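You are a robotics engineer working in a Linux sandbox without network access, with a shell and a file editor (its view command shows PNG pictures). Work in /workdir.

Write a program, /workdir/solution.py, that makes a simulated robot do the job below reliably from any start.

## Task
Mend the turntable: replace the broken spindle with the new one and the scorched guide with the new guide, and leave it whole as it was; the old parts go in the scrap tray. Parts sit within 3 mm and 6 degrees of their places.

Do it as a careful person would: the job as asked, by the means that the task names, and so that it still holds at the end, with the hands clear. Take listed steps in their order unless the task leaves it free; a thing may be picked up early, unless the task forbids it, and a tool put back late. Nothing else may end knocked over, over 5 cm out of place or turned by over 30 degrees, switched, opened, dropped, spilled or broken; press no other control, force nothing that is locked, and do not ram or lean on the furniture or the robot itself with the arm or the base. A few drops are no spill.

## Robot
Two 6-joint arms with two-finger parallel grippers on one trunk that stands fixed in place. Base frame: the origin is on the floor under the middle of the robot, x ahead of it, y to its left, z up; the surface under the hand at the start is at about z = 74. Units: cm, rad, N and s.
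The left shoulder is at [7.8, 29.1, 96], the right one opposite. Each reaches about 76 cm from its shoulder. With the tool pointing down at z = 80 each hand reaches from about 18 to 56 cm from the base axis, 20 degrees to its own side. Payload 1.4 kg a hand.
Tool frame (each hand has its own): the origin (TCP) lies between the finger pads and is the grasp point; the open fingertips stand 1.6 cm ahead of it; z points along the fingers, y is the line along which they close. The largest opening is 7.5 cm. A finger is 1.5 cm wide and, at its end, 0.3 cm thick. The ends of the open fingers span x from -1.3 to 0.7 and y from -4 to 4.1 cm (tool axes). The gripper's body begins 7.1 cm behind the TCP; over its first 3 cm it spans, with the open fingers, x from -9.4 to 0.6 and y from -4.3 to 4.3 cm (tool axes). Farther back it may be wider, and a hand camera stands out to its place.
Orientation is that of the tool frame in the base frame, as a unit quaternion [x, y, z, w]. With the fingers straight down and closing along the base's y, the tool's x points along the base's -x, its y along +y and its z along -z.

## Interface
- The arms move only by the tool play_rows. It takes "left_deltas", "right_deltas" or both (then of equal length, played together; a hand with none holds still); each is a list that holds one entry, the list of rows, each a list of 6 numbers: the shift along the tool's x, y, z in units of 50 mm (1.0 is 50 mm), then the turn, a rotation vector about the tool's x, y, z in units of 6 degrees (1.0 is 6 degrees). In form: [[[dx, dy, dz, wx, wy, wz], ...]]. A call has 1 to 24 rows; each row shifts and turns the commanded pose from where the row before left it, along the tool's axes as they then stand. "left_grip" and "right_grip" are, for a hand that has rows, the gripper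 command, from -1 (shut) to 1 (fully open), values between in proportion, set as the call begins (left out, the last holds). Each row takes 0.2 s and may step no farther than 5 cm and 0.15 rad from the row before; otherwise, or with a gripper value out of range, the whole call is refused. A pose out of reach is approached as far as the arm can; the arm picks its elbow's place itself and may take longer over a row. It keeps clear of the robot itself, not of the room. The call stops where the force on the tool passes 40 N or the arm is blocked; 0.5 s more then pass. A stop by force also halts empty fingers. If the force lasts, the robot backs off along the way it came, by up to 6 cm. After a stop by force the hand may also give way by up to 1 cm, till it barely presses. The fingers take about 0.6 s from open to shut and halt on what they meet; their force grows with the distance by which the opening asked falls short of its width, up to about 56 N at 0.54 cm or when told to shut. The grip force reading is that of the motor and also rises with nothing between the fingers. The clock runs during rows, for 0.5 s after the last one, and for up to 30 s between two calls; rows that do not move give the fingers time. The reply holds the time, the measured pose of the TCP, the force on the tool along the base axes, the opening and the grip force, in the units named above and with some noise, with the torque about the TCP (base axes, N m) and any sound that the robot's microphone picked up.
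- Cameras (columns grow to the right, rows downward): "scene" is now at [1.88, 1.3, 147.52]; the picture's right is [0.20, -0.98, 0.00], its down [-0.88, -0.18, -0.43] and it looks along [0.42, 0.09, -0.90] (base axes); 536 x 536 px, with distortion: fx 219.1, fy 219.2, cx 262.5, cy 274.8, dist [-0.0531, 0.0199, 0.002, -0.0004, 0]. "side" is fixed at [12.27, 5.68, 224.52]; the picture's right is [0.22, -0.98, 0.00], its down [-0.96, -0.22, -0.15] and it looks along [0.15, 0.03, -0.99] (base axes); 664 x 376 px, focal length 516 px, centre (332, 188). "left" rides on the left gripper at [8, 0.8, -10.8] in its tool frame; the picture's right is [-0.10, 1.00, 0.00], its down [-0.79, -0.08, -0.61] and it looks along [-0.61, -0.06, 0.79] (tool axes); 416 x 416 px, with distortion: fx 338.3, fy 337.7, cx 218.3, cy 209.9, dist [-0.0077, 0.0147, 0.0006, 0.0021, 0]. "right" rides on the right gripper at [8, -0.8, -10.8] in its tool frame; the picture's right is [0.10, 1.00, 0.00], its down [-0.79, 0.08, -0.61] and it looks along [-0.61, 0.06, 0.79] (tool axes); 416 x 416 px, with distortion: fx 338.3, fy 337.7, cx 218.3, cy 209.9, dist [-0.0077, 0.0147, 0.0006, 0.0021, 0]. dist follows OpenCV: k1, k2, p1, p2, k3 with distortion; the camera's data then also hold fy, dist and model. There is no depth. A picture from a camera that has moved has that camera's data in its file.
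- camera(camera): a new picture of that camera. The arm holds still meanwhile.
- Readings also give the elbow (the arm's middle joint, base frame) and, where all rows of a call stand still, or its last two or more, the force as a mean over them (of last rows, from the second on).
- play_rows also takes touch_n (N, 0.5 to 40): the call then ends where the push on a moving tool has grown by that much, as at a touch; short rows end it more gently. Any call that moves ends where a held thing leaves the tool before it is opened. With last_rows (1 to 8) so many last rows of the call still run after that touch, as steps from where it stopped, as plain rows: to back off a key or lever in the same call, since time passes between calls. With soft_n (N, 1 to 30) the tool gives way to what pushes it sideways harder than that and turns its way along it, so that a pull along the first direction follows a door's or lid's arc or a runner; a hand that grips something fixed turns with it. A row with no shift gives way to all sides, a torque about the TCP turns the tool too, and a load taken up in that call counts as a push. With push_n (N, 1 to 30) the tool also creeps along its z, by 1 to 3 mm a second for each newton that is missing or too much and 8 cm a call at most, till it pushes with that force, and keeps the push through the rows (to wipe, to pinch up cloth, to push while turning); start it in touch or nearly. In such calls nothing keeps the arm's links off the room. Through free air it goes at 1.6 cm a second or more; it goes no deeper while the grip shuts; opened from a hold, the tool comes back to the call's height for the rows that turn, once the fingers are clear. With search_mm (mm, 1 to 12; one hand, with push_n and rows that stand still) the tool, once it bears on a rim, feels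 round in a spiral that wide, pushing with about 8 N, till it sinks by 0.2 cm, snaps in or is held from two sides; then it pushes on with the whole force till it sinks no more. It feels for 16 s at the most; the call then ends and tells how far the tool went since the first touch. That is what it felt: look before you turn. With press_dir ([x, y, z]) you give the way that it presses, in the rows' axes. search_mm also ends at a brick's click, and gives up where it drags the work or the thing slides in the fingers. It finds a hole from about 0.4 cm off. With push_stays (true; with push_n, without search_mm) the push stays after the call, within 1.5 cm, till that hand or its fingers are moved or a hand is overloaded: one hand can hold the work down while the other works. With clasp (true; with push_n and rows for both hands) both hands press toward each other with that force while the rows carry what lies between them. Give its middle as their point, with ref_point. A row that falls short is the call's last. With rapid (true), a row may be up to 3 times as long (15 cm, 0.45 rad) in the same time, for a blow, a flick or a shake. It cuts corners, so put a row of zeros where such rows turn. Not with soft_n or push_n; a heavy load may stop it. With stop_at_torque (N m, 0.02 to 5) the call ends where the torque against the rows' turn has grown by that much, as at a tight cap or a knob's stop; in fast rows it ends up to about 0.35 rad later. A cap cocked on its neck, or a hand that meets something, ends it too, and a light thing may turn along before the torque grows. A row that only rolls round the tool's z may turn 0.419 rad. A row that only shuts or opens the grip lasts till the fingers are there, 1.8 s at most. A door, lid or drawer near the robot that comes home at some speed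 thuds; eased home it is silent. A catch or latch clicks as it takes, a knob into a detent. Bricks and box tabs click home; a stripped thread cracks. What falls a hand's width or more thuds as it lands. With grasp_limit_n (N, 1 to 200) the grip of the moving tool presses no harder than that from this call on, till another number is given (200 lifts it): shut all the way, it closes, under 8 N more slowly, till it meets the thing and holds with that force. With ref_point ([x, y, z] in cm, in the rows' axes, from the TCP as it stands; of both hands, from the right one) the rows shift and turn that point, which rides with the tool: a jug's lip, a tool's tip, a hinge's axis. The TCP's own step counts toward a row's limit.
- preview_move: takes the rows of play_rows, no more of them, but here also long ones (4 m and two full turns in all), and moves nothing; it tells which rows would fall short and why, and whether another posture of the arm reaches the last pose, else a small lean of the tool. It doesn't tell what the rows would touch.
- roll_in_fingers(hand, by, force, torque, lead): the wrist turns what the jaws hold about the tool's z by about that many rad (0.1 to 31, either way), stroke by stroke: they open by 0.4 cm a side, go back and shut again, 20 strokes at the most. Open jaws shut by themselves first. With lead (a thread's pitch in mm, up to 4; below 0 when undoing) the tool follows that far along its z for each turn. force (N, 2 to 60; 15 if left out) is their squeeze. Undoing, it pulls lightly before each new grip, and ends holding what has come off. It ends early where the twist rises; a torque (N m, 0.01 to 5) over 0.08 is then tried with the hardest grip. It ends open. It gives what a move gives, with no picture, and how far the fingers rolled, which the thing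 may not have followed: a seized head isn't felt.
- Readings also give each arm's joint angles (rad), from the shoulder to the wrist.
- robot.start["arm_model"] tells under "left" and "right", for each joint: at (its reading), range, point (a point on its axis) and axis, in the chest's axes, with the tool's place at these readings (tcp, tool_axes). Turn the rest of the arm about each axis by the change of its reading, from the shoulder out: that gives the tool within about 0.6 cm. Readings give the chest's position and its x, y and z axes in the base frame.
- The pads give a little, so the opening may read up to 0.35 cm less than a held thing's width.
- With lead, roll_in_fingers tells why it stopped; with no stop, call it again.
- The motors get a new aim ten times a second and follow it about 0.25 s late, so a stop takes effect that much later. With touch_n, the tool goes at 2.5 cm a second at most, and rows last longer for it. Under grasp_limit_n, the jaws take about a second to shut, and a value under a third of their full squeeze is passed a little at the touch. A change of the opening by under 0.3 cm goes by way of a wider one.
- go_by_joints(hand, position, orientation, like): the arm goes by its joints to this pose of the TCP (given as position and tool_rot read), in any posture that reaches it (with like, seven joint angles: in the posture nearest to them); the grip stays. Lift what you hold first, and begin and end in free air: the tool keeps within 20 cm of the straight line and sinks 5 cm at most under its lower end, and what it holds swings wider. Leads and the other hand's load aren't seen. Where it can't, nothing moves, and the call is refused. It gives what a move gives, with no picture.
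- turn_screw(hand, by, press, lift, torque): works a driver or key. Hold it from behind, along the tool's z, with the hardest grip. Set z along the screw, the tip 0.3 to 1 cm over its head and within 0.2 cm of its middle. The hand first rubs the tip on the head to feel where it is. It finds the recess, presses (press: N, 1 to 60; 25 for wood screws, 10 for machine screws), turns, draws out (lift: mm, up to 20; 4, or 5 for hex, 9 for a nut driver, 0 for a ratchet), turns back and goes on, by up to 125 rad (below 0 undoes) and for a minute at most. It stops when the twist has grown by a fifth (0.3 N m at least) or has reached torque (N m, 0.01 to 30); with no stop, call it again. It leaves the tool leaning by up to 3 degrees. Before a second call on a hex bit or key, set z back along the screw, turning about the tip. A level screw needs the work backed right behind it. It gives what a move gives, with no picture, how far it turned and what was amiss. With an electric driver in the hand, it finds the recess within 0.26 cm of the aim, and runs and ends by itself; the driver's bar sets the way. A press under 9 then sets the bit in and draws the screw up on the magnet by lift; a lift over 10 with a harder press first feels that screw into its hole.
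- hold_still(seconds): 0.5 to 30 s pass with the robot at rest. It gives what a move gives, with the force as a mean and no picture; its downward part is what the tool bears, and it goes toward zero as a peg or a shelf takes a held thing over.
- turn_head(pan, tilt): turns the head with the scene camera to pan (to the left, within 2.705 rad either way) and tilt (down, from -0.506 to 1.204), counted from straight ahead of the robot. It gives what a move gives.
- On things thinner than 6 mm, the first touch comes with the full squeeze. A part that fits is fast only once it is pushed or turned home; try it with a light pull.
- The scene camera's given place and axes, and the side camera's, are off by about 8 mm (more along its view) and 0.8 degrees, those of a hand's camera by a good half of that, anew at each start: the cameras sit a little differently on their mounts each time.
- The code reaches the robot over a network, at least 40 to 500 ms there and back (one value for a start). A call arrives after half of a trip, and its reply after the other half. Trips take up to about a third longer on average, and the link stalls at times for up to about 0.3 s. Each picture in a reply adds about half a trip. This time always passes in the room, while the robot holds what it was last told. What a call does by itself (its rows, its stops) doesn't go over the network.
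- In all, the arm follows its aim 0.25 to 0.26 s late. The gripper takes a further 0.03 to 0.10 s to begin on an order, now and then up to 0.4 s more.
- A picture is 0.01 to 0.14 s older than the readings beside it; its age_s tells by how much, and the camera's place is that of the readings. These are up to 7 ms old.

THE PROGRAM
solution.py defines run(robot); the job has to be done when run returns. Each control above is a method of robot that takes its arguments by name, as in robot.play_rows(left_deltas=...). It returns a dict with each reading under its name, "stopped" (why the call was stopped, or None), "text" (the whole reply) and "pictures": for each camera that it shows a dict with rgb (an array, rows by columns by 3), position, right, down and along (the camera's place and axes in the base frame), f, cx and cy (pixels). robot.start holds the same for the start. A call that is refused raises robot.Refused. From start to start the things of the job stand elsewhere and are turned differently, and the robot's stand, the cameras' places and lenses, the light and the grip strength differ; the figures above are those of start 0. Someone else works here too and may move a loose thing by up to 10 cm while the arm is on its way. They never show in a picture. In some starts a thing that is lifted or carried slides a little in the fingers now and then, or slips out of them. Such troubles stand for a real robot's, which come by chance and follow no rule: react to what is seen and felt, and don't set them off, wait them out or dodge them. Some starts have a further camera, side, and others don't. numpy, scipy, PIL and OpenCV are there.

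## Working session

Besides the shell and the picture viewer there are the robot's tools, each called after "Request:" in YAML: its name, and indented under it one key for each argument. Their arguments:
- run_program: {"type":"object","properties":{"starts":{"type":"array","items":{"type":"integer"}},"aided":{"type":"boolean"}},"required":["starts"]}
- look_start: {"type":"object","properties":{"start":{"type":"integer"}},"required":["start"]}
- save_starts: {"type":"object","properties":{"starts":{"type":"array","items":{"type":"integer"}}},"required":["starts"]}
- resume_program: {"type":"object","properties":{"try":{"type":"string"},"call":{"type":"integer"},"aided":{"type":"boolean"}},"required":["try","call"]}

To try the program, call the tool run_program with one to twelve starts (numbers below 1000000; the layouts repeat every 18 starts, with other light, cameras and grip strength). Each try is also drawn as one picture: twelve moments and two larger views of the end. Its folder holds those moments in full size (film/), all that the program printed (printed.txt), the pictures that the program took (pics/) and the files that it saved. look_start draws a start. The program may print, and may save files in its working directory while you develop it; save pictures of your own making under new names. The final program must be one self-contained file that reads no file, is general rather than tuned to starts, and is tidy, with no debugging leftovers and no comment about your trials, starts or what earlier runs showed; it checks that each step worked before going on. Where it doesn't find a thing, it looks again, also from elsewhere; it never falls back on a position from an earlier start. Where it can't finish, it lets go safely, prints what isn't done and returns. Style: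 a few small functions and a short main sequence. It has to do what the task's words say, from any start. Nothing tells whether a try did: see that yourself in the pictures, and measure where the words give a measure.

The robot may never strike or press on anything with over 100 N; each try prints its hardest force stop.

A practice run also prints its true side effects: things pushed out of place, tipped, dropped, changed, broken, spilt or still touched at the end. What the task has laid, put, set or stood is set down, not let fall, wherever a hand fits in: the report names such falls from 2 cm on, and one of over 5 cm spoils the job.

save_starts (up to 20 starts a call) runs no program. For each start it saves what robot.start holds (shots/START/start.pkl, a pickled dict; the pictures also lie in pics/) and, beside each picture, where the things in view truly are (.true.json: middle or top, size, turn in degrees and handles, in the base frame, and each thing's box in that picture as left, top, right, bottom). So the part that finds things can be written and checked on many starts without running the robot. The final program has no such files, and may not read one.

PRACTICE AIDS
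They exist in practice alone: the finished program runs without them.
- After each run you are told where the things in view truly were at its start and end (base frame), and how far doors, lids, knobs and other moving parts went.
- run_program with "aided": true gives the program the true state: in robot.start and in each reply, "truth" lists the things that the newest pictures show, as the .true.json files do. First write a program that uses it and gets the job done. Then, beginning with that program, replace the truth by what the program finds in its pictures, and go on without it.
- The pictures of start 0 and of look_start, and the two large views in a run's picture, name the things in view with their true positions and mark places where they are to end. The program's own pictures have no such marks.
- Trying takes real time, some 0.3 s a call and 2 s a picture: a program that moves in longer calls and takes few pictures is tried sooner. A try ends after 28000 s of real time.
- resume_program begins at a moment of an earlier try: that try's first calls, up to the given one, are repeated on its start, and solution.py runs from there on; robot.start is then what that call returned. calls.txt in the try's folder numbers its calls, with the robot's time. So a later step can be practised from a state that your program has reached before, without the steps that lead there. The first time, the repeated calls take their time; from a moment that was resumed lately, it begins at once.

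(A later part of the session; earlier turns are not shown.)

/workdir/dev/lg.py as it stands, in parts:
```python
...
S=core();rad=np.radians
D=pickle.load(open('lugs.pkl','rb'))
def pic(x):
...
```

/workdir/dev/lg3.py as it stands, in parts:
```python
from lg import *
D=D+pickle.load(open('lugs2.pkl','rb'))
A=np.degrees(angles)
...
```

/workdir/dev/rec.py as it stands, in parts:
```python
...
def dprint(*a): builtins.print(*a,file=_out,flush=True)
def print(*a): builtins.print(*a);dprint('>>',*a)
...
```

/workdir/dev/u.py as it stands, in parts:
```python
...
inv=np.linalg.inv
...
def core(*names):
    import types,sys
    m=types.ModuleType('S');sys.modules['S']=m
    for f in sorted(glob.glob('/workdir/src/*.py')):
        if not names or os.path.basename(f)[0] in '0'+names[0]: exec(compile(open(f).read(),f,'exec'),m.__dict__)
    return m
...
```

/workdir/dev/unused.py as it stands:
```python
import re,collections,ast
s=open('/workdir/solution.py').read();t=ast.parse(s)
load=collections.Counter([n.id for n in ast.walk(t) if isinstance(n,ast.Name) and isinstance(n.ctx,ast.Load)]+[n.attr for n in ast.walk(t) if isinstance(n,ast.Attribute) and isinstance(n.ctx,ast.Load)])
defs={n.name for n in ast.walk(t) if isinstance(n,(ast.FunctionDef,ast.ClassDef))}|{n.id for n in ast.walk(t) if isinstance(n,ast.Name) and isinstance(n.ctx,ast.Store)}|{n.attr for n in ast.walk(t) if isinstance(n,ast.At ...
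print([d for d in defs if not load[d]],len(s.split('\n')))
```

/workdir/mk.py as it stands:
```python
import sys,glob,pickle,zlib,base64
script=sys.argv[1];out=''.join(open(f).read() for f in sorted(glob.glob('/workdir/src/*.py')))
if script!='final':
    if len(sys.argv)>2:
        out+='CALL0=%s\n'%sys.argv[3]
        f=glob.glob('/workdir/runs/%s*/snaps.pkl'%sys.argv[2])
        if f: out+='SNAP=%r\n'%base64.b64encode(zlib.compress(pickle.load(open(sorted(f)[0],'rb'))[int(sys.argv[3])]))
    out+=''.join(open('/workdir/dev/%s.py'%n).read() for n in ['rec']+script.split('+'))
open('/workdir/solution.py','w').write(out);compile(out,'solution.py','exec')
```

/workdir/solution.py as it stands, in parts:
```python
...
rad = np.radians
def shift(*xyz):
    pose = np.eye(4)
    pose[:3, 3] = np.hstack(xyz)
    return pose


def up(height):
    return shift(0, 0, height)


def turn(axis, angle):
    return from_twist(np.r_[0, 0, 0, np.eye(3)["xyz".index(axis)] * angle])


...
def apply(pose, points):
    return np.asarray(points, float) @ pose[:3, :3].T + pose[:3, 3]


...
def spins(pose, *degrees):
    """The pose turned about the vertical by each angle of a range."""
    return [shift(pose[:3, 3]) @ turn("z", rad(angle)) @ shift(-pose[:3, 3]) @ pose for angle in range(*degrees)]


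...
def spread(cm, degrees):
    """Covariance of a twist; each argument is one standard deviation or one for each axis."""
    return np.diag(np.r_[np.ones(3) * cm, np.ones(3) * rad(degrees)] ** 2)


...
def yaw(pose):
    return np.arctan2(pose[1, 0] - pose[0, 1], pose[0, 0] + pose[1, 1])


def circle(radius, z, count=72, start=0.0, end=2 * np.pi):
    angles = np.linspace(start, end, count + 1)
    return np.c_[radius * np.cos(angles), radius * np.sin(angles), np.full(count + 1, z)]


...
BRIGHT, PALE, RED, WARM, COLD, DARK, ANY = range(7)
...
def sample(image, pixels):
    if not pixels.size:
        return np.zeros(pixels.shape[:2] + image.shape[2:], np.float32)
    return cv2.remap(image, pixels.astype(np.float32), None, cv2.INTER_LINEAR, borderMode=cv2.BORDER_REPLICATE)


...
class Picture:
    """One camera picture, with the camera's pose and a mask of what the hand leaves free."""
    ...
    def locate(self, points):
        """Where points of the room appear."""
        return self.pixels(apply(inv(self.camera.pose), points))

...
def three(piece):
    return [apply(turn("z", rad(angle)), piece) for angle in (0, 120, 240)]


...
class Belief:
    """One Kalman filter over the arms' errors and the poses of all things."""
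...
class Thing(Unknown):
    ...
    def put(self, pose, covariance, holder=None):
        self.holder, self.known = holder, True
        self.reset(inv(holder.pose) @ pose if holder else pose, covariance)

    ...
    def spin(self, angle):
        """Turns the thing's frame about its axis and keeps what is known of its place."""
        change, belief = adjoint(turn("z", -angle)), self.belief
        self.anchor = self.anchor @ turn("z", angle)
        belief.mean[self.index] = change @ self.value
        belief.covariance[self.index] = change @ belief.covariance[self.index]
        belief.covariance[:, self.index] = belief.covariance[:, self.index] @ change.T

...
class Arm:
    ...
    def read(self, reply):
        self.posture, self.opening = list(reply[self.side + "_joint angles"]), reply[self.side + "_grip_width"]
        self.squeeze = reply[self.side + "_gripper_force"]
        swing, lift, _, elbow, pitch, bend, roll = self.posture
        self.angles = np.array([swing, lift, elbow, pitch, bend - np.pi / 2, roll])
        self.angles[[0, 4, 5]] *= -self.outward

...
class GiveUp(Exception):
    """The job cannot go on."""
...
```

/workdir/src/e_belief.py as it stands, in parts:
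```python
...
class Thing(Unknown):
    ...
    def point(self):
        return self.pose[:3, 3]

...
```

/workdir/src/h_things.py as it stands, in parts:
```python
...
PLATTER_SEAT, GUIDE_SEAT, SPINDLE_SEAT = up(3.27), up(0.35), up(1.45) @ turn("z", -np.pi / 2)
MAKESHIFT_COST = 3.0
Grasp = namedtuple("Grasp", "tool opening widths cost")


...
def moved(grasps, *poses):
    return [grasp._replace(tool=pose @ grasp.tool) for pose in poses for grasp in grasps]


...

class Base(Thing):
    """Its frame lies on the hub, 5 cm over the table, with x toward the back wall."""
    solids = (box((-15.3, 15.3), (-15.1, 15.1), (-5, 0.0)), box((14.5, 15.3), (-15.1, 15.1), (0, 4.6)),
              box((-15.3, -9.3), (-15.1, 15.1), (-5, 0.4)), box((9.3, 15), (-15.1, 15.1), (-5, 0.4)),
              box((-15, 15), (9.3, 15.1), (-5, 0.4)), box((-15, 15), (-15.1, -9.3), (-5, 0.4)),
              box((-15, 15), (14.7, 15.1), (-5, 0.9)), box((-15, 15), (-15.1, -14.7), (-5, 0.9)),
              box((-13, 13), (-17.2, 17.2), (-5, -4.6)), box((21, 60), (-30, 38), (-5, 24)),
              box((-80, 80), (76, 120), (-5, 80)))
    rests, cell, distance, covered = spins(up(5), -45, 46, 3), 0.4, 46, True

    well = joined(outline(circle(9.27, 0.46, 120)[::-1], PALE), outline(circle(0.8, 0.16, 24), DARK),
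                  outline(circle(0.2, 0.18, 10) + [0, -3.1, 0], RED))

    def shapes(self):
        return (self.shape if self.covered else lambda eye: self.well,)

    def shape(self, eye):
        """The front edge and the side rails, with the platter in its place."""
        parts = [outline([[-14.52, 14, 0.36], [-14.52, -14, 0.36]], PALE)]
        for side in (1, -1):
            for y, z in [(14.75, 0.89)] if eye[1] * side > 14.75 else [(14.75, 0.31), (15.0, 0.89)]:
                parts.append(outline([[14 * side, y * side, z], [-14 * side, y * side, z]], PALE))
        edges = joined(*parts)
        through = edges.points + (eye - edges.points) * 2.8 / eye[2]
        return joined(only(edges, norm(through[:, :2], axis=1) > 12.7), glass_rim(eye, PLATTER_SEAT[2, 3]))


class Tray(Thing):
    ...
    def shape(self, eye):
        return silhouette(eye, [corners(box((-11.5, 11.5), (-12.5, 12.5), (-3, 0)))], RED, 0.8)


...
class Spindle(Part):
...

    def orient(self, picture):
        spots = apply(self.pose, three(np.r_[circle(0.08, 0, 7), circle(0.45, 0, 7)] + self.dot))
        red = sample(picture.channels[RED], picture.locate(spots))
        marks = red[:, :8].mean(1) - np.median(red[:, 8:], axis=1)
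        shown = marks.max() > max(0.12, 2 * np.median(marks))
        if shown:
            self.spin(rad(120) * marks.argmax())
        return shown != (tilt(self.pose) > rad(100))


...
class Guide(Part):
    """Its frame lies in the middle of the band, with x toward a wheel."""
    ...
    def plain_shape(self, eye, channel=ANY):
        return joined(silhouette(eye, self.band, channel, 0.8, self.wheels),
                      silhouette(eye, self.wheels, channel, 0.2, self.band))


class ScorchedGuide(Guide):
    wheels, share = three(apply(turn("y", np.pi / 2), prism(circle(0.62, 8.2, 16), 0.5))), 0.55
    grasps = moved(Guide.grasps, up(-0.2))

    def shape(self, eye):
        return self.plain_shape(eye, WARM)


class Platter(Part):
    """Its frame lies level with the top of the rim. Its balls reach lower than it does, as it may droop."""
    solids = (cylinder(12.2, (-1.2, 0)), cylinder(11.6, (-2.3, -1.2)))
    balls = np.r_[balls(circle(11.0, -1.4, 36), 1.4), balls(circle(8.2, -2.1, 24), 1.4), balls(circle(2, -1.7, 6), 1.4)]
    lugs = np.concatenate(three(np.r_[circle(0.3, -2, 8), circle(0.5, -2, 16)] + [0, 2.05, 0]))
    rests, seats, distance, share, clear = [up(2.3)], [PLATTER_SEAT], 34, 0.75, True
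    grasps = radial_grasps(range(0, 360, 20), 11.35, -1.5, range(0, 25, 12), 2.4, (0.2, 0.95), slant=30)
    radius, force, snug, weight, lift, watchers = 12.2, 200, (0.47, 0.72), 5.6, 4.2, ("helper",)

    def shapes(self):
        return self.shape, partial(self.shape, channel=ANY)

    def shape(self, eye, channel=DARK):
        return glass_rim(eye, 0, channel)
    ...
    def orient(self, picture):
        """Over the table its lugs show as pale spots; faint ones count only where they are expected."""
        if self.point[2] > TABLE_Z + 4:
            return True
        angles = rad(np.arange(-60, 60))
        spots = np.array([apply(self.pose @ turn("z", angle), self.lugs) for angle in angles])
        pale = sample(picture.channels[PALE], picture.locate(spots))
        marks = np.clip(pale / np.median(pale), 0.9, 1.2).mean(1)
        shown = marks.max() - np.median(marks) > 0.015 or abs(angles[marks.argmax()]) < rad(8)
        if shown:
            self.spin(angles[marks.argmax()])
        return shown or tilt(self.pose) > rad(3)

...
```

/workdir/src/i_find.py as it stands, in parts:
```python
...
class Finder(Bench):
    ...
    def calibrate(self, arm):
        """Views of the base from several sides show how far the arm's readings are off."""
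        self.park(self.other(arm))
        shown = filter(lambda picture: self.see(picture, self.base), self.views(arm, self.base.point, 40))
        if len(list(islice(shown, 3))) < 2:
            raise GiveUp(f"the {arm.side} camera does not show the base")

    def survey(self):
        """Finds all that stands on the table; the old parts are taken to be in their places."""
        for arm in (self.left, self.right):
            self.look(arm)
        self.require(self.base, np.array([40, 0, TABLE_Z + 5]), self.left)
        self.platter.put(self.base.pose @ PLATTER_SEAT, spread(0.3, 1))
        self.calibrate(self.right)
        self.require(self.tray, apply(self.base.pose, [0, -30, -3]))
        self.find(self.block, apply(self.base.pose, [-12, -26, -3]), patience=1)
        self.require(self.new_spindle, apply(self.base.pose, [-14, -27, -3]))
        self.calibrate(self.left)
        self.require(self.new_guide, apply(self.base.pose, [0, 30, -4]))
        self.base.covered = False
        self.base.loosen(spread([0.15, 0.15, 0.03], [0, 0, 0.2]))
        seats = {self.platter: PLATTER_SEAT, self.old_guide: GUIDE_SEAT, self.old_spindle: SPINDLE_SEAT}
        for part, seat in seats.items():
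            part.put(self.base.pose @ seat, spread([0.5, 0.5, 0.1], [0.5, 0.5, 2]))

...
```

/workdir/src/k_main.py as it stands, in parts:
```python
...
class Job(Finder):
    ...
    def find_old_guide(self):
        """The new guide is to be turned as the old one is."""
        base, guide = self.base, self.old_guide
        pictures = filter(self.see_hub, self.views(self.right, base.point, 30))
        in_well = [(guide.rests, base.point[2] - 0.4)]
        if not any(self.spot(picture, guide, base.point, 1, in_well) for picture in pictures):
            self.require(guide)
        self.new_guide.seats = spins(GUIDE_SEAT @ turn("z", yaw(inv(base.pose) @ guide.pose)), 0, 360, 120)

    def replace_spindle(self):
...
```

```bash
cd /workdir && python - <<'E'
def sub(f,a,b):
    s=open(f).read();assert s.count(a)==1,(f,a,s.count(a));open(f,'w').write(s.replace(a,b))
h='src/h_things.py'
sub(h,'''MAKESHIFT_COST = 3.0
''','''MAKESHIFT_COST = 3.0
TURNS = rad(np.arange(-60, 60))
''')
sub(h,'''class Base(Thing):
''','''def three_spots(picture, pose, spot, channel):
    """For each of TURNS, what three spots round the pose's axis show (hidden ones the median); and the share seen."""
    spots = np.concatenate(three(spot))
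    pixels = picture.locate(np.array([apply(pose @ turn("z", angle), spots) for angle in TURNS]))
    values, seen = sample(picture.channels[channel], pixels), sample(picture.free, pixels) > 0.99
    return np.where(seen, values, np.median(values[seen]) if seen.any() else 1), seen.mean()


class Base(Thing):
''')
sub(h,'''    def shape(self, eye):
        return self.plain_shape(eye, WARM)
''','''    def shape(self, eye):
        return self.plain_shape(eye, WARM)

    def wheel_marks(self, picture, hub):
        """For each of TURNS, how yellow the places of its wheels show through the platter."""
        return three_spots(picture, hub, self.wheel_top, WARM)[0].mean(1)
''')
sub(h,'''    grasps = moved(Guide.grasps, up(-0.2))
''','''    grasps = moved(Guide.grasps, up(-0.2))
    wheel_top = np.r_[circle(0.15, 1, 6), circle(0.3, 1, 12)] + [8.1, 0, 0]
''')
sub(h,'''    lugs = np.concatenate(three(np.r_[circle(0.3, -2, 8), circle(0.5, -2, 16)] + [0, 2.05, 0]))
''','''    lug = np.r_[circle(0.3, -1.9, 8), circle(0.5, -1.9, 16)] + [0, 2.05, 0]
''')
sub(h,'''        angles = rad(np.arange(-60, 60))
        spots = np.array([apply(self.pose @ turn("z", angle), self.lugs) for angle in angles])
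        pale = sample(picture.channels[PALE], picture.locate(spots))
        marks = np.clip(pale / np.median(pale), 0.9, 1.2).mean(1)
        shown = marks.max() - np.median(marks) > 0.015 or abs(angles[marks.argmax()]) < rad(8)
        if shown:
            self.spin(angles[marks.argmax()])
''','''        middles = (self.pose @ shift(x, y, 0) for x, y in product((0, -0.2, 0.2), repeat=2))
        marks = max((self.lug_marks(picture, middle) for middle in middles), key=np.max)
        shown = marks.max() > 0.018 or abs(TURNS[marks.argmax()]) < rad(5)
        if shown:
            self.spin(TURNS[marks.argmax()])
''')
sub(h,'''    def orient(self, picture):
        """Over the table its lugs''','''    def lug_marks(self, picture, pose):
        """For each of TURNS, how far the places of its lugs stand out; not at all if a hand may hide one."""
        pale, seen = three_spots(picture, pose, self.lug, PALE)
        marks = np.clip(pale / np.median(pale), 0.9, 1.2).mean(1)
        return (marks - np.median(marks)) * (seen > 0.9)

    def orient(self, picture):
        """Over the table its lugs''')
i='src/i_find.py'
sub(i,'''        """Views of the base from several sides show how far the arm's readings are off."""
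''','''        """Views of the base from several sides show how far the arm's readings are off, and the guide's wheels."""
''')
sub(i,'''        if len(list(islice(shown, 3))) < 2:
            raise GiveUp(f"the {arm.side} camera does not show the base")
''','''        wheel_marks = [self.old_guide.wheel_marks(picture, self.base.pose) for picture in islice(shown, 3)]
        if len(wheel_marks) < 2:
            raise GiveUp(f"the {arm.side} camera does not show the base")
        return sum(wheel_marks)
''')
sub(i,'''        """Finds all that stands on the table; the old parts are taken to be in their places."""
''','''        """Finds all that stands on the table; the new guide is to be turned as the old one is before any touch."""
''')
sub(i,"        self.calibrate(self.right)\n","        wheel_marks = self.calibrate(self.right)\n")
sub(i,"        self.calibrate(self.left)\n","        wheel_marks += self.calibrate(self.left)\n")
sub(i,'''        seats = {self.platter: PLATTER_SEAT, self.old_guide: GUIDE_SEAT, self.old_spindle: SPINDLE_SEAT}
''','''        guide_seat = GUIDE_SEAT @ turn("z", TURNS[wheel_marks.argmax()])
        self.new_guide.seats = spins(guide_seat, 0, 360, 120)
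        seats = {self.platter: PLATTER_SEAT, self.old_guide: guide_seat, self.old_spindle: SPINDLE_SEAT}
''')
k='src/k_main.py'
sub(k,'''        """The new guide is to be turned as the old one is."""
''','''        """The platter may have pushed or rolled it in coming off."""
''')
sub(k,'''        self.new_guide.seats = spins(GUIDE_SEAT @ turn("z", yaw(inv(base.pose) @ guide.pose)), 0, 360, 120)
''','')
E
cd dev && cat > lg4.py <<'E'
from u import *
import types
S=core()
D=pickle.load(open('lugs.pkl','rb'))+pickle.load(open('lugs2.pkl','rb'))
R=[]
for x in D:
    p=S.Picture(x['shot'],types.SimpleNamespace(pose=x['cam']));p.free=np.unpackbits(x['free']).reshape(416,416).astype(np.float32)
    t=S.Platter(S.Belief(),'p');t.put(x['pose'],S.spread(.1,1));ok=t.orient(p)
    R.append((ok,(np.degrees(S.yaw(t.pose))-90-x['yaw']+60)%120-60))
R=np.array(R);ok=R[:,0]>0;print(len(R),ok.sum(),np.percentile(R[ok,1],[0,1,10,50,90,99,100]))
p.free*=0;print('all hidden',t.orient(p))
E
OMP_NUM_THREADS=1 python lg4.py; cd ..; python mk.py final; awk 'length>120' solution.py | wc -l; python dev/unused.py; python -m pyflakes solution.py 2>&1 | head; tail -22 dev/mock.py; sed -n 1,17p solution.py
```

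```text
428 420 [-2.914 -1.935 -0.915  0.697  1.939  3.653  4.299]
all hidden False
0
['run', '_'] 1937
python3.13: No module named pyflakes
        eye=h.camera.point;OUT[-1]+=' v%d'%(S.faces(h,self.bench.base.point,p.distance+4)*S.in_sight(eye,S.apply(self.goal,p.rim(S.apply(inv(self.goal),eye))),self.bench.arm_balls(self.arm,self.goal@self.grasp.tool,S.hand_balls(0))))
S.Transfer.post_helper=ph
def go(st,change=None):
    OUT.clear();r=Robot(st);t={}
    for s in ALL:
        if s%18==st%18: t.update(truth(s))
    h=np.array(t['glass platter']['centre']);B=S.shift(h[0],h[1],79)
    P=lambda n,z:S.shift(*t[n]['centre'][:2],z)@S.turn('z',rad(t[n]['yaw']))
    T={'base':B,'scrap tray':B@S.shift(6.5,-32,-2),'drilled block':B@S.shift(-11.5,-25,-3.4),'new guide':P('new guide',74.7),'new spindle':P('new spindle',76.78),'scorched guide':B@S.up(.35)@S.turn('z',rad(-40))}
    if st%18==10: T['new spindle']=S.shift(29.61,-14.31,75.95);T['new spindle'][:3,:3]=Rot.from_matrix([[-.11,.54,-.84],[-.9,-.41,-.15],[-.42,.73,.53]]).as_matrix()
    if st%18 in (10,17,2): T['drilled block']=S.shift(*{10:(36.2,-15.4),17:(28.6,-14.9),2:(38.1,-22.5)}[st%18],75.6)
    if change: change(T)
    S.Job.T=T;t0=time.time()
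    try: S.run(r)
    except S.GiveUp as e: OUT.append('GIVEUP %s'%e)
    except Exception: OUT[:]=['CRASH '+traceback.format_exc()[-900:]]
    return '%d %.0fs calls %d pics %d rows %d | '%(st,time.time()-t0,r.n,r.p,r.rows)+' | '.join(OUT)
if __name__=='__main__':
    from multiprocessing import Pool
    for o in Pool(2).imap(go,[int(a) for a in sys.argv[1:]] or range(1,19)): 
        print(o[:1000 if 'CRASH' in o else 380],flush=True)
        if 'CRASH' in o: break
"""Mends the turntable: platter off, old spindle and guide into the scrap tray, new ones in, platter back.

Things are found by fitting their outlines to the pictures of the hands' cameras. One Kalman filter keeps their
poses together with the errors of the arms' readings. Every step is checked by sight and repeated if need be.
"""
import re
from collections import namedtuple
from contextlib import suppress
from functools import lru_cache, partial
from itertools import chain, compress, cycle, islice, product, starmap

import cv2
import numpy as np
from scipy.spatial.distance import cdist
from scipy.spatial.transform import Rotation
```

```bash
cd /workdir && cat > dev/z6.py <<'E'
_or=Platter.orient;HID=[]
def orient_(self,p):
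    if self.point[2]<78 and BENCH[0].stage==5 and (not HID or p.n<=HID[0]+2):
        HID.append(p.n);p=__import__('copy').copy(p);p.free=p.free*0
    y=yaw(self.pose);ok=_or(self,p);dprint('   ORIENT',p.n,ok,np.degrees(y),np.degrees(yaw(self.pose)));return ok
Platter.orient=orient_
E
python mk.py z6+z0 && echo ok
```

```text
ok
```

Request:
run_program:
  starts: [310027,310034,310035,310018]
  aided: true

```text
start 310027: the program ran to its end; ended at 630 s after 291 calls; force stops 0; side effects: none; picture: runs/097_start310027/film.png
truly, at the start (base frame, cm): new guide middle [42.5, 39.4, 74.7], turned -57.0 degrees; glass platter middle [43.0, 8.0, 81.1], turned -90.0 degrees; new spindle middle [26.0, -16.7, 75.4], turned 6.0 degrees; scrap top [49.5, -24.0, 74.4], turned -90.0 degrees; drilled block middle [31.5, -17.0, 74.8], turned -90.0 degrees; third new guide wheel middle [34.5, 39.0, 74.7], turned to -0.0 degrees (shut 0.0, open 360.0); scrap tray middle [49.5, -24.0, 75.5], turned -90.0 degrees
truly, at the end (base frame, cm): new guide middle [42.9, 8.0, 79.2], turned -40.0 degrees; glass platter middle [42.9, 7.8, 81.1], turned -90.0 degrees; new spindle middle [43.0, 7.8, 79.0], turned -90.0 degrees; broken spindle middle [50.4, -23.9, 75.8], turned -89.0 degrees; scorched guide middle [50.2, -23.9, 75.1], turned -45.0 degrees; scrap top [49.5, -24.0, 74.4], turned -90.0 degrees; third scorched guide wheel middle [42.5, -26.0, 75.1], turned to 12.3 degrees (shut 0.0, open 360.0); drilled block middle [31.5, -17.0, 74.8], turned -90.0 degrees; scrap tray middle [49.5, -24.0, 75.5], turned -90.0 degrees; first scorched guide wheel middle [55.9, -29.6, 75.1], turned to -2.6 degrees (shut 0.0, open 360.0); second scorched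 guide wheel middle [52.3, -16.2, 75.1], turned to -10.4 degrees (shut 0.0, open 360.0)
truly, parts that move: third new guide wheel turns from 0 (shut) to 360 (open) degrees: -0 at the start, -0 to 1.7 on the way, 1.7 at the end; first new guide wheel turns from 0 (shut) to 360 (open) degrees: 0 at the start, 0 to 0.1 on the way, 0.1 at the end; second new guide wheel turns from 0 (shut) to 360 (open) degrees: -0 at the start, -2.1 to -0 on the way, -2.1 at the end; third scorched guide wheel turns from 0 (shut) to 360 (open) degrees: 11.4 at the start, 11.4 to 12.6 on the way, 12.3 at the end; first scorched guide wheel turns from 0 (shut) to 360 (open) degrees: 0 at the start, -2.6 to 0 on the way, -2.6 at the end; second scorched guide wheel turns from 0 (shut) to 360 (open) degrees: -6.4 at the start, -10.4 to -6.4 on the way, -10.4 at the end

start 310034: the program ran to its end; ended at 546 s after 296 calls; force stops 0; side effects: none; picture: runs/097_start310034/film.png
truly, at the start (base frame, cm): new guide middle [41.8, 36.5, 74.7], turned -67.0 degrees; glass platter middle [48.0, 3.0, 81.1], turned -90.0 degrees; new spindle middle [34.4, -19.7, 75.4], turned -156.0 degrees; scrap top [54.5, -29.0, 74.4], turned -90.0 degrees; drilled block middle [38.1, -22.5, 74.8], turned -89.0 degrees; first new guide wheel middle [44.9, 29.2, 74.7], turned to 0.0 degrees (shut 0.0, open 360.0); scrap tray middle [54.5, -29.0, 75.5], turned -90.0 degrees
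truly, at the end (base frame, cm): new guide middle [48.0, 3.0, 79.2], turned -40.0 degrees; glass platter middle [48.2, 2.9, 81.1], turned -88.0 degrees; new spindle middle [48.0, 2.8, 79.0], turned -90.0 degrees; broken spindle middle [55.1, -28.9, 75.8], turned -89.0 degrees; scorched guide middle [54.9, -28.9, 75.1], turned -45.0 degrees; scrap top [54.5, -29.0, 74.4], turned -90.0 degrees; third scorched guide wheel middle [47.1, -31.0, 75.1], turned to -4.2 degrees (shut 0.0, open 360.0); drilled block middle [38.1, -22.5, 74.8], turned -89.0 degrees; scrap tray middle [54.5, -29.0, 75.5], turned -90.0 degrees; first scorched guide wheel middle [60.5, -34.6, 75.1], turned to -3.8 degrees (shut 0.0, open 360.0); second scorched guide wheel middle [56.9, -21.2, 75.1], turned to -7.2 degrees (shut 0.0, open 360.0)
truly, parts that move: first new guide wheel turns from 0 (shut) to 360 (open) degrees: 0 at the start, -0.4 to 0 on the way, -0.4 at the end; third new guide wheel turns from 0 (shut) to 360 (open) degrees: -0 at the start, -0 to 0.9 on the way, 0.9 at the end; second new guide wheel turns from 0 (shut) to 360 (open) degrees: -0 at the start, -0.9 to -0 on the way, -0.8 at the end; third scorched guide wheel turns from 0 (shut) to 360 (open) degrees: -4.2 at the start, -5.1 to -4.2 on the way, -4.2 at the end; first scorched guide wheel turns from 0 (shut) to 360 (open) degrees: -5.1 at the start, -5.1 to -3.8 on the way, -3.8 at the end; second scorched guide wheel turns from 0 (shut) to 360 (open) degrees: 7 at the start, -7.2 to 7 on the way, -7.2 at the end

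start 310035: the program ran to its end; ended at 1524 s after 851 calls; force stops 0; side effects: none; picture: runs/097_start310035/film.png
truly, at the start (base frame, cm): new guide middle [42.5, 36.9, 74.7], turned -68.0 degrees; glass platter middle [43.0, 3.0, 81.1], turned -90.0 degrees; new spindle middle [28.1, -14.2, 75.4], turned -11.0 degrees; scrap top [49.5, -29.0, 74.4], turned -90.0 degrees; drilled block middle [31.5, -22.0, 74.8], turned -90.0 degrees; first new guide wheel middle [45.5, 29.4, 74.7], turned to -0.0 degrees (shut 0.0, open 360.0); third new guide wheel middle [34.6, 38.0, 74.7], turned to -0.0 degrees (shut 0.0, open 360.0); scrap tray middle [49.5, -29.0, 75.5], turned -90.0 degrees
truly, at the end (base frame, cm): new guide middle [43.1, 36.4, 74.7], turned -61.0 degrees; glass platter middle [41.5, 58.8, 75.2], turned -73.0 degrees; new spindle middle [43.0, 2.8, 79.2], turned -89.0 degrees; broken spindle middle [50.3, -29.0, 75.8], turned -88.0 degrees; scorched guide middle [39.9, 8.3, 79.9], turned -30.0 degrees; scrap top [49.5, -29.0, 74.4], turned -90.0 degrees; first scorched guide wheel middle [46.8, 4.2, 79.7], turned to -220.5 degrees (shut 0.0, open 360.0); second new guide wheel middle [47.3, 43.3, 74.7], turned to 67.7 degrees (shut 0.0, open 360.0); drilled block middle [31.5, -22.0, 74.8], turned -90.0 degrees; scrap tray middle [49.5, -29.0, 75.5], turned -90.0 degrees; leaflet middle [76.2, 15.5, 87.3], turned -80.0 degrees
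truly, parts that move: first new guide wheel turns from 0 (shut) to 360 (open) degrees: -0 at the start, -225.8 to -0 on the way, -169.1 at the end; third new guide wheel turns from 0 (shut) to 360 (open) degrees: -0 at the start, -118.6 to -0 on the way, -113.7 at the end; second new guide wheel turns from 0 (shut) to 360 (open) degrees: -0 at the start, -10.6 to 135.6 on the way, 67.7 at the end; second scorched guide wheel turns from 0 (shut) to 360 (open) degrees: -25.5 at the start, -25.5 to -25.5 on the way, -25.5 at the end; third scorched guide wheel turns from 0 (shut) to 360 (open) degrees: 13.8 at the start, 13.8 to 47.3 on the way, 47.3 at the end; first scorched guide wheel turns from 0 (shut) to 360 (open) degrees: -135.7 at the start, -220.5 to -124.5 on the way, -220.5 at the end
glass platter: it is not between the fingers; trying again
glass platter: the hand is blocked; trying again
glass platter: it sags in the fingers; trying again
broken spindle: it does not show where it was; trying again
EXC GiveUp('the new spindle does not get to its place')

start 310018: the program ran to its end; ended at 789 s after 353 calls; force stops 0; side effects: none; picture: runs/097_start310018/film.png
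truly, at the start (base frame, cm): new guide middle [52.1, 22.5, 74.7], turned -71.0 degrees; glass platter middle [48.0, -7.0, 81.1], turned -90.0 degrees; new spindle middle [31.6, -26.2, 75.4], turned -121.0 degrees; scorched guide middle [48.0, -7.0, 79.2], turned -40.0 degrees; scrap top [54.5, -39.0, 74.4], turned -90.0 degrees; drilled block middle [36.5, -32.0, 74.8], turned -90.0 degrees; scrap tray middle [54.5, -39.0, 75.5], turned -90.0 degrees; third new guide wheel middle [44.2, 24.1, 74.7], turned to -0.0 degrees (shut 0.0, open 360.0); first new guide wheel middle [54.6, 14.9, 74.7], turned to -0.0 degrees (shut 0.0, open 360.0)
truly, at the end (base frame, cm): new guide middle [48.1, -7.0, 79.2], turned -40.0 degrees; glass platter middle [48.1, -7.0, 81.1], turned -89.0 degrees; new spindle middle [48.0, -7.2, 79.0], turned -90.0 degrees; broken spindle middle [55.3, -39.0, 75.8], turned -93.0 degrees; scorched guide middle [55.2, -38.6, 75.1], turned -45.0 degrees; scrap top [54.5, -39.0, 74.4], turned -90.0 degrees; drilled block middle [36.5, -32.0, 74.8], turned -90.0 degrees; third scorched guide wheel middle [47.4, -40.6, 75.1], turned to 9.7 degrees (shut 0.0, open 360.0); scrap tray middle [54.5, -39.0, 75.5], turned -90.0 degrees; second scorched guide wheel middle [57.3, -30.9, 75.1], turned to -5.0 degrees (shut 0.0, open 360.0); first scorched guide wheel middle [60.8, -44.3, 75.1], turned to -5.0 degrees (shut 0.0, open 360.0)
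truly, parts that move: third new guide wheel turns from 0 (shut) to 360 (open) degrees: -0 at the start, -1 to -0 on the way, -1 at the end; first new guide wheel turns from 0 (shut) to 360 (open) degrees: -0 at the start, -0 to 1.4 on the way, 1.4 at the end; second new guide wheel turns from 0 (shut) to 360 (open) degrees: -0 at the start, -6 to -0 on the way, -5.6 at the end; third scorched guide wheel turns from 0 (shut) to 360 (open) degrees: 11.1 at the start, 9.7 to 11.1 on the way, 9.7 at the end; second scorched guide wheel turns from 0 (shut) to 360 (open) degrees: -10.6 at the start, -10.6 to -5 on the way, -5 at the end; first scorched guide wheel turns from 0 (shut) to 360 (open) degrees: -5.2 at the start, -5.2 to -5 on the way, -5 at the end
glass platter: it is not between the fingers; trying again
```

```bash
cd /workdir && python mk.py final; for d in runs/097_*; do echo == $d; grep -E "ORIENT|>>|Trace" $d/dbg.txt | cut -c1-150; done
```

```text
== runs/097_start310018
   ORIENT 43 True 0.2969566063274777 0.2969566063274777
   ORIENT 72 True 9.778413974806039 12.778413974806039
   ORIENT 196 True 12.771505299947169 11.771505299947169
   ORIENT 238 False 11.769630028111969 11.769630028111969
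   ORIENT 238 False 9.818637043853249 9.818637043853249
   ORIENT 240 False 9.819162771991477 9.819162771991477
   ORIENT 243 True 9.818456524044425 11.818456524044425
>> glass platter: it is not between the fingers; trying again
   ORIENT 257 False 11.891962079744468 11.891962079744468
   ORIENT 260 True 11.8814839815204 12.8814839815204
   ORIENT 263 True 12.881249277438 11.881249277438
   ORIENT 292 True -0.45019404599607477 -0.45019404599607477
>> MISFIT [0.4  0.13] [[48.3, -7.3, 81.1], [48.1, -7.0, 79.2]]
   ORIENT 334 True -0.2219994557154149 -0.2219994557154149
>> MISFIT [0.1  0.16] [[48.1, -7.0, 81.1], [48.1, -7.0, 79.2]]
== runs/097_start310027
   ORIENT 45 True -0.09669256953075878 -0.09669256953075878
   ORIENT 69 True 19.656274723254477 21.656274723254473
   ORIENT 182 True 21.656992129934903 20.656992129934903
   ORIENT 227 False 20.656922202489863 20.656922202489863
   ORIENT 227 False 19.633087417247708 19.633087417247708
   ORIENT 229 False 19.633168917013588 19.633168917013588
   ORIENT 232 True 19.635143723387255 21.63514372338725
   ORIENT 274 True 0.15809104822626813 0.15809104822626813
>> MISFIT [0.15 0.03] [[42.9, 7.8, 81.1], [42.9, 8.0, 79.2]]
== runs/097_start310034
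   ORIENT 44 True -0.2766273005808433 -0.2766273005808433
   ORIENT 79 True 9.670504468375103 11.670504468375107
   ORIENT 189 True 11.671002282705158 10.671002282705157
   ORIENT 233 False 10.670967882217287 10.670967882217287
   ORIENT 233 False 9.646512622657566 9.646512622657566
   ORIENT 235 False 9.650792679924454 9.650792679924454
   ORIENT 238 True 9.65296602644891 10.65296602644891
   ORIENT 279 True -0.18203476636993235 -0.18203476636993235
>> MISFIT [0.21 0.07] [[48.2, 2.9, 81.1], [48.0, 3.0, 79.2]]
== runs/097_start310035
   ORIENT 43 True -0.18660809160239 -0.18660809160239
>> glass platter: it is not between the fingers; trying again
   ORIENT 85 True 15.328532211278583 2.328532211278583
>> glass platter: the hand is blocked; trying again
   ORIENT 107 True 2.3227901593700557 13.322790159370054
>> glass platter: it sags in the fingers; trying again
   ORIENT 147 True 12.209998549046542 12.209998549046542
   ORIENT 174 True 12.433977103389797 17.4339771033898
>> broken spindle: it does not show where it was; trying again
Traceback (most recent call last):
>> EXC GiveUp('the new spindle does not get to its place')
```

```bash
cd /workdir; f=runs/097_start310035/dbg.txt; grep -nE "=====|>>" $f; n=$(grep -n "===== set_platter" $f | cut -d: -f1); sed -n "$n,+48p" $f | cut -c1-175
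```

```text
1:===== survey 0
26:===== set_platter_aside 39
51:>> glass platter: it is not between the fingers; trying again
67:>> glass platter: the hand is blocked; trying again
88:>> glass platter: it sags in the fingers; trying again
115:===== find_old_guide 174
119:===== replace_spindle 177
131:>> broken spindle: it does not show where it was; trying again
712:    b.stage=i;dprint('=====',steps[i].__name__,len(r.log)-1);steps[i]()
727:>> EXC GiveUp('the new spindle does not get to its place')
===== set_platter_aside 39
#40 t72 l to [32. 42. 97.] err [-0.08  0.05  0.08] [0.2 0.  0. ] trim 4 Fz -1.0 w 7.5   
#41 t77 r to [ 35.2  -1.1 101.5] err [-0.22 -0.05 -0.08] [0.2 0.3 0.2] trim 8 Fz -2.4 w 7.5   
   pic 43 r glass platter OK 0.99/76 chi 0 [42.77  3.09 82.26] yaw -0.2 tilt 0.1 rel [ 0.11 -0.15  3.26] TRUE [43.0, 3.0, 81.1] -90.0 0
   ORIENT 43 True -0.18660809160239 -0.18660809160239
#44 t80 l to [33.3 44.9 99.3] err [ 0.15 -0.03  0.08] [-0.   0.1 -0.2] trim 1 Fz 1.8 w 7.5   
#47 t84 l to [27.9 54.1 99.3] err [-0.08 -0.05 -0.13] [0.  0.2 0.1] trim 3 Fz -0.8 w 7.5   
#50 t91 r to [ 32. -42.  97.] err [0.15 0.21 0.31] [-0.3 -0.4 -0.2] trim 7 Fz 0.4 w 7.5   
#52 t97 l to [34.7 15.  85.9] err [ 0.18 -0.05  0.21] [-0.1 -0.3  0.3] trim 2 Fz -0.2 w 2.39   
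#53 t100 l to [35.9 14.1 83.6] err [ 0.3  -0.13  0.4 ] [-0.5 -0.7  0.1] trim 2 Fz -0.1 w 2.39   
#54 t101 l to [35.9 14.1 83.6] err [-0.22  0.11 -0.05] [0.2 0.5 0. ] trim 3 Fz -0.5 w 2.39   
#55 t103 l to [35.9 14.1 83.6] err [ 0.19 -0.02  0.12] [-0.2 -0.6  0. ] trim 4 Fz -0.3 w 2.39   
#56 t105 l to [36.6 13.5 82.1] err [0.03 0.21 0.01] [-0.1 -0.1  0.2] trim 4 Fz -1.4 w 2.39   
#57 t106 l to [36.6 13.5 82.1] err [-0.15  0.04  0.04] [0.1 0.6 0.2] trim 5 Fz -0.3 w 2.39   
#60 t111 l to [36.6 13.5 81.8] err [ 0.2  -0.14  0.15] [-0.3 -0.3 -0.3] trim 4 Fz -0.3 w 2.42   
#61 t112 l to [36.6 13.5 81.8] err [ 0.1  -0.1   0.07] [-0.3 -0.1 -0.1] trim 4 Fz 0.0 w 2.42   
#64 t117 l to [36.6 13.5 81.6] err [ 0.24 -0.01  0.23] [-0.1 -0.4  0.1] trim 5 Fz 1.5 w 2.42   
#65 t118 l to [36.6 13.5 81.6] err [ 0.24 -0.01  0.23] [-0.1 -0.4  0.1] trim 6 Fz 1.1 w 2.42   
#68 t123 l to [36.6 13.5 81.4] err [0.21 0.16 0.18] [ 0.1 -0.2  0.4] trim 7 Fz 1.3 w 2.39   
#69 t125 l to [36.6 13.5 81.4] err [0.29 0.13 0.22] [-0.  -0.4  0.4] trim 8 Fz 2.1 w 2.39   
#72 t129 l to [36.6 13.5 81.2] err [0.22 0.04 0.42] [-0.3 -0.6  0.2] trim 12 Fz 7.2 w 2.39   
#73 t131 l to [36.6 13.5 81.2] err [0.22 0.04 0.42] [-0.3 -0.6  0.2] trim 16 Fz 6.5 w 2.39   
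#76 t139 l to [36.7 13.7 84.8] err [-0.41 -0.02 -0.51] [0.2 1.1 0.2] trim 13 Fz -5.9 w 0.41   
#77 t141 l to [36.7 13.7 86.5] err [ 0.17 -0.45  0.55] [-1. -1. -1.] trim 16 Fz -2.1 w 0.48   
#79 t148 l to [29.2 65.4 80.5] err [  5.27 -23.22   6.07] [ -3.5  -5.4 -14.7] trim 0 Fz -1.1 w 0.0  STOP stopped in row 24 (left hand): the held thing left the tool; the comma
>> glass platter: it is not between the fingers; trying again
#82 t156 l to [32.6 42.9 92.4] err [-0.01 -0.07 -0.02] [ 0.   0.1 -0.3] trim 2 Fz -0.9 w 2.39   
#83 t159 l to [ 37.2  32.2 102.7] err [-0.07 -0.01 -0.  ] [-0.  -0.2  0.2] trim 2 Fz -0.5 w 2.39   
   pic 85 l glass platter NO 0.19/12 chi 3 [43.13 33.59 87.92] yaw 15.3 tilt 6.4  TRUE [42.7, 31.6, 76.2] -78.0 6
   pic 85 l glass platter OK* 0.95/72 chi 3 [42.06 32.46 76.45] yaw 15.3 tilt 1.4  TRUE [42.7, 31.6, 76.2] -78.0 6
   ORIENT 85 True 15.328532211278583 2.328532211278583
#86 t164 l to [33.4 44.9 99.3] err [-0.07  0.03  0.03] [ 0.3  0.2 -0.2] trim 2 Fz -0.1 w 2.39   
#89 t168 l to [28.  54.1 99.3] err [-0.14 -0.17 -0.02] [-0.   0.1 -0.1] trim 6 Fz -0.3 w 2.39   
#92 t172 l to [ 36.8  50.9 102.4] err [0.06 0.18 0.08] [-0.  -0.3  0.2] trim 4 Fz 0.1 w 2.39   
#96 t179 l to [33.5 43.9 80.2] err [-0.12 -0.04 -0.1 ] [-0.3  0.2 -0.3] trim 5 Fz -0.7 w 2.39   
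#97 t182 l to [34.7 43.1 77.9] err [-0.07  0.46  0.21] [ 0.3 -0.   0.6] trim 4 Fz 2.0 w 2.39   
#98 t183 l to [34.7 43.1 77.9] err [0.03 0.24 0.13] [ 0.3 -0.1  0.2] trim 4 Fz 0.7 w 2.39   
#99 t185 l to [34.7 43.1 77.9] err [0.   0.22 0.1 ] [ 0.3 -0.1  0.2] trim 5 Fz 2.1 w 2.39   
#100 t187 l to [35.5 42.6 76.4] err [ 0.11 -0.34  0.72] [-1.6 -0.5  0.5] trim 13 Fz 4.9 w 2.41   
#101 t189 l to [35.5 42.6 76.4] err [ 0.26 -0.28  0.69] [-1.5 -0.9  0.3] trim 31 Fz 5.1 w 2.42   
#102 t191 l to [35.5 42.6 76.4] err [ 0.34 -0.16  0.61] [-1.1 -1.2  0.1] trim 47 Fz 7.5 w 2.44   
>> glass platter: the hand is blocked; trying again
#104 t196 l to [34.2 43.5 82.9] err [-0.19 -0.09 -0.96] [ 1.5  1.4 -0.7] trim 25 Fz -1.5 w 2.39   
#105 t200 l to [36.9 31.3 96.7] err [ 0.08  0.41 -0.26] [ 1.3  0.2 -0.4] trim 11 Fz -1.6 w 2.39   
   pic 107 l glass platter NO 0.26/27 chi 1 [42.06 32.46 76.45] yaw 2.3 tilt 1.4  TRUE [44.4, 30.3, 76.2] -76.0 6
   pic 107 l glass platter OK* 0.92/108 chi 29 [43.63 30.99 76.71] yaw 2.3 tilt 4.8  TRUE [44.4, 30.3, 76.2] -76.0 6
   ORIENT 107 True 2.3227901593700557 13.322790159370054
#108 t204 l to [33.1 44.9 99.3] err [ 0.17  0.23 -0.23] [ 0.5  0.2 -0.3] trim 9 Fz -0.3 w 2.39   
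#111 t208 l to [27.7 54.1 99.3] err [ 0.01  0.16 -0.32] [ 0.3  0.6 -0.1] trim 7 Fz -2.7 w 2.39   
```

```bash
cd /workdir && f=runs/097_start310035/dbg.txt; grep -nE "snap|pop|click|STOP" $f | cut -c1-190 | head -20; echo; grep -nE "new spindle" $f | cut -c1-170 | sed -n 3,32p
```

```text
50:#79 t148 l to [29.2 65.4 80.5] err [  5.27 -23.22   6.07] [ -3.5  -5.4 -14.7] trim 0 Fz -1.1 w 0.0  STOP stopped in row 24 (left hand): the held thing left the tool; the commanded pose is
334:#418 t798 r to [42.2  2.6 81. ] err [-0.22 -0.06 -0.18] [-0.5  0.7  0.1] trim 22 Fz 14.2 w 3.85 13  snap
434:#534 t994 r to [42.1  2.5 81. ] err [-0.19 -0.03 -0.14] [-0.3  0.3  0.1] trim 23 Fz 9.3 w 3.88 8  snap
467:#572 t1059 r to [42.2  2.5 80.9] err [-0.19 -0.04 -0.14] [-0.1  0.5  0.1] trim 29 Fz 12.4 w 3.93 13  snap
500:#610 t1124 r to [42.1  2.5 81. ] err [-0.16  0.02 -0.15] [-0.1  0.4  0.1] trim 24 Fz 14.8 w 3.89 13  snap
523:#639 t1169 r to [42.   2.5 80.9] err [-0.1   0.03  0.06] [-0.   0.2  0.1] trim 26 Fz 4.8 w 3.86 4  snap
524:#640 t1171 r to [41.9  2.5 81. ] err [ 0.03 -0.01  0.14] [-0.1 -0.1 -0. ] trim 24 Fz 1.1 w 3.88 0  pop
555:#676 t1227 r to [42.1  2.5 81. ] err [-0.21  0.02 -0.11] [-0.1  0.4  0.2] trim 27 Fz 7.3 w 3.88 8  snap
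556:#677 t1230 r to [41.9  2.5 80.9] err [0.08 0.04 0.43] [ 0.  -0.2 -0. ] trim 27 Fz 0.2 w 3.88 0  pop
585:#712 t1285 r to [42.1  2.5 81. ] err [-0.2  -0.02 -0.16] [-0.4  0.5  0.1] trim 28 Fz 8.6 w 3.89 8  snap
586:#713 t1288 r to [41.9  2.4 80.8] err [0.1  0.06 0.36] [ 0.2 -0.3 -0. ] trim 27 Fz 2.5 w 3.89 0  pop
646:#779 t1404 r to [42.   2.5 80.9] err [-0.17  0.01 -0.11] [-0.3  0.5  0.1] trim 32 Fz 13.7 w 3.89 13  snap
676:#815 t1463 r to [42.   2.5 80.8] err [-0.15 -0.05 -0.07] [-0.2  0.3  0.1] trim 35 Fz 8.7 w 3.93 8  snap
704:#848 t1517 r to [42.   2.4 81. ] err [-0.17 -0.03 -0.12] [-0.1  0.3  0.1] trim 34 Fz 9.8 w 3.86 8  snap

163:   pic 235 r new spindle OK 0.95/94 chi 1 [ 27.3  -14.17  76.86] yaw -11.2 tilt 0.4  TRUE [28.1, -14.2, 75.4] -11.0 0
165:   pic 238 r new spindle OK 0.95/92 chi 1 [ 27.3  -14.16  76.86] yaw -11.2 tilt 0.4  TRUE [28.1, -14.2, 75.4] -11.0 0
168:   pic 243 r new spindle OK 0.92/66 chi 1 [ 27.31 -14.05  79.75] yaw -10.6 tilt 0.8  TRUE [28.1, -14.2, 78.2] -11.0 1
171:   pic 247 r new spindle OK 0.66/48 chi 0 [42.69  2.67 83.4 ] yaw -89.5 tilt 0.9 rel [ 0.32 -0.31  4.42] TRUE [43.3, 2.5, 81.8] -90.0 1
188:   pic 265 r new spindle OK 0.64/47 chi 0 [42.64  3.44 82.78] yaw -89.6 tilt 1.4 rel [0.27 0.46 3.8 ] TRUE [43.7, 3.1, 81.4] -90.0 3
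206:   pic 283 r new spindle OK 0.64/46 chi 0 [42.15  2.59 82.  ] yaw -90.0 tilt 0.8 rel [-0.21 -0.39  3.01] TRUE [42.8, 2.5, 80.5] -91.0 1
229:   pic 307 r new spindle OK 0.66/47 chi 0 [42.3   3.05 81.99] yaw -88.9 tilt 4.7 rel [-0.06  0.07  3.01] TRUE [43.0, 2.7, 80.4] -89.0 4
234:   pic 313 r new spindle OK 0.65/46 chi 0 [42.4   3.04 82.1 ] yaw -89.4 tilt 0.4 rel [0.04 0.07 3.12] TRUE [43.2, 2.8, 80.6] -90.0 2
235:   pic 315 r new spindle OK 0.65/46 chi 0 [42.42  3.06 82.2 ] yaw -89.4 tilt 0.4 rel [0.06 0.08 3.22] TRUE [43.2, 2.8, 80.6] -90.0 2
252:   pic 332 r new spindle OK 0.65/46 chi 0 [42.52  3.07 82.16] yaw -88.9 tilt 4.1 rel [0.19 0.09 3.17] TRUE [43.1, 2.8, 80.7] -90.0 3
264:   pic 344 r new spindle OK 0.63/45 chi 0 [42.5   3.03 82.49] yaw -89.4 tilt 0.5 rel [0.18 0.05 3.51] TRUE [43.2, 2.9, 80.9] -91.0 3
269:   pic 350 r new spindle OK 0.65/47 chi 0 [42.45  3.12 82.27] yaw -89.3 tilt 0.4 rel [0.12 0.15 3.29] TRUE [43.2, 2.9, 80.7] -91.0 2
286:   pic 367 r new spindle OK 0.64/45 chi 0 [42.4   3.13 82.33] yaw -88.8 tilt 3.4 rel [0.07 0.15 3.35] TRUE [43.1, 2.9, 80.8] -90.0 3
295:   pic 377 r new spindle OK 0.63/44 chi 0 [42.5   3.19 82.47] yaw -89.6 tilt 0.8 rel [0.18 0.21 3.49] TRUE [43.3, 3.1, 81.0] -91.0 3
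296:   pic 379 r new spindle OK 0.63/44 chi 0 [42.5   3.19 82.48] yaw -89.6 tilt 0.8 rel [0.17 0.21 3.5 ] TRUE [43.3, 3.1, 81.0] -91.0 3
313:   pic 396 r new spindle OK 0.61/43 chi 0 [42.89  3.4  82.33] yaw -89.5 tilt 1.6 rel [0.58 0.42 3.35] TRUE [43.7, 3.2, 80.7] -91.0 3
319:   pic 402 r new spindle OK 0.63/44 chi 0 [42.57  3.12 82.52] yaw -89.4 tilt 1.1 rel [0.25 0.14 3.54] TRUE [43.4, 2.9, 81.0] -91.0 3
328:   pic 412 r new spindle OK 0.63/44 chi 0 [42.47  3.18 82.42] yaw -89.3 tilt 0.9 rel [0.15 0.2  3.45] TRUE [43.3, 3.0, 80.9] -91.0 3
337:   pic 423 r new spindle OK 0.90/93 chi 2 [42.35  3.03 80.59] yaw -90.0 tilt 0.3 rel [0.07 0.06 1.62] TRUE [43.0, 2.8, 79.2] -91.0 1
338:   pic 423 r new spindle OK 0.90/93 chi 0 [42.35  3.04 80.59] yaw -90.0 tilt 0.3 rel [0.07 0.06 1.62] TRUE [43.0, 2.8, 79.2] -91.0 1
340:   pic 427 r new spindle OK 0.91/92 chi 0 [42.35  3.05 80.6 ] yaw -90.1 tilt 0.3 rel [0.07 0.08 1.63] TRUE [43.0, 2.8, 79.2] -91.0 1
342:   pic 430 r new spindle OK 0.89/88 chi 2 [42.36  3.04 80.62] yaw -90.1 tilt 0.4 rel [0.08 0.06 1.64] TRUE [43.0, 2.8, 79.2] -91.0 1
347:   pic 437 r new spindle OK 0.75/56 chi 4 [42.23  2.98 83.6 ] yaw -93.1 tilt 3.7 rel [-0.05 -0.    4.62] TRUE [43.0, 2.8, 82.2] -94.0 2
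350:   pic 440 r new spindle OK 0.72/54 chi 0 [42.28  2.87 83.48] yaw -89.9 tilt 0.6 rel [ 0.01 -0.12  4.51] TRUE [43.0, 2.7, 81.9] -91.0 1
358:   pic 448 r new spindle OK 0.65/49 chi 0 [42.5   3.1  82.43] yaw -89.7 tilt 0.8 rel [0.24 0.11 3.46] TRUE [43.3, 2.9, 80.9] -91.0 3
366:   pic 456 r new spindle OK 0.61/46 chi 0 [42.39  3.09 82.38] yaw -89.6 tilt 0.7 rel [0.13 0.1  3.41] TRUE [43.2, 2.9, 80.8] -91.0 2
375:   pic 466 r new spindle OK 0.92/97 chi 2 [42.36  3.04 80.59] yaw -90.2 tilt 0.4 rel [0.13 0.05 1.63] TRUE [43.0, 2.8, 79.2] -91.0 1
376:   pic 466 r new spindle OK 0.92/97 chi 0 [42.36  3.04 80.59] yaw -90.2 tilt 0.4 rel [0.14 0.05 1.62] TRUE [43.0, 2.8, 79.2] -91.0 1
378:   pic 470 r new spindle OK 0.92/93 chi 3 [42.37  3.04 80.6 ] yaw -90.3 tilt 0.5 rel [0.14 0.05 1.63] TRUE [43.0, 2.8, 79.2] -91.0 1
380:   pic 473 r new spindle OK 0.90/89 chi 1 [42.37  3.03 80.6 ] yaw -90.3 tilt 0.5 rel [0.14 0.05 1.63] TRUE [43.0, 2.8, 79.2] -91.0 1
```

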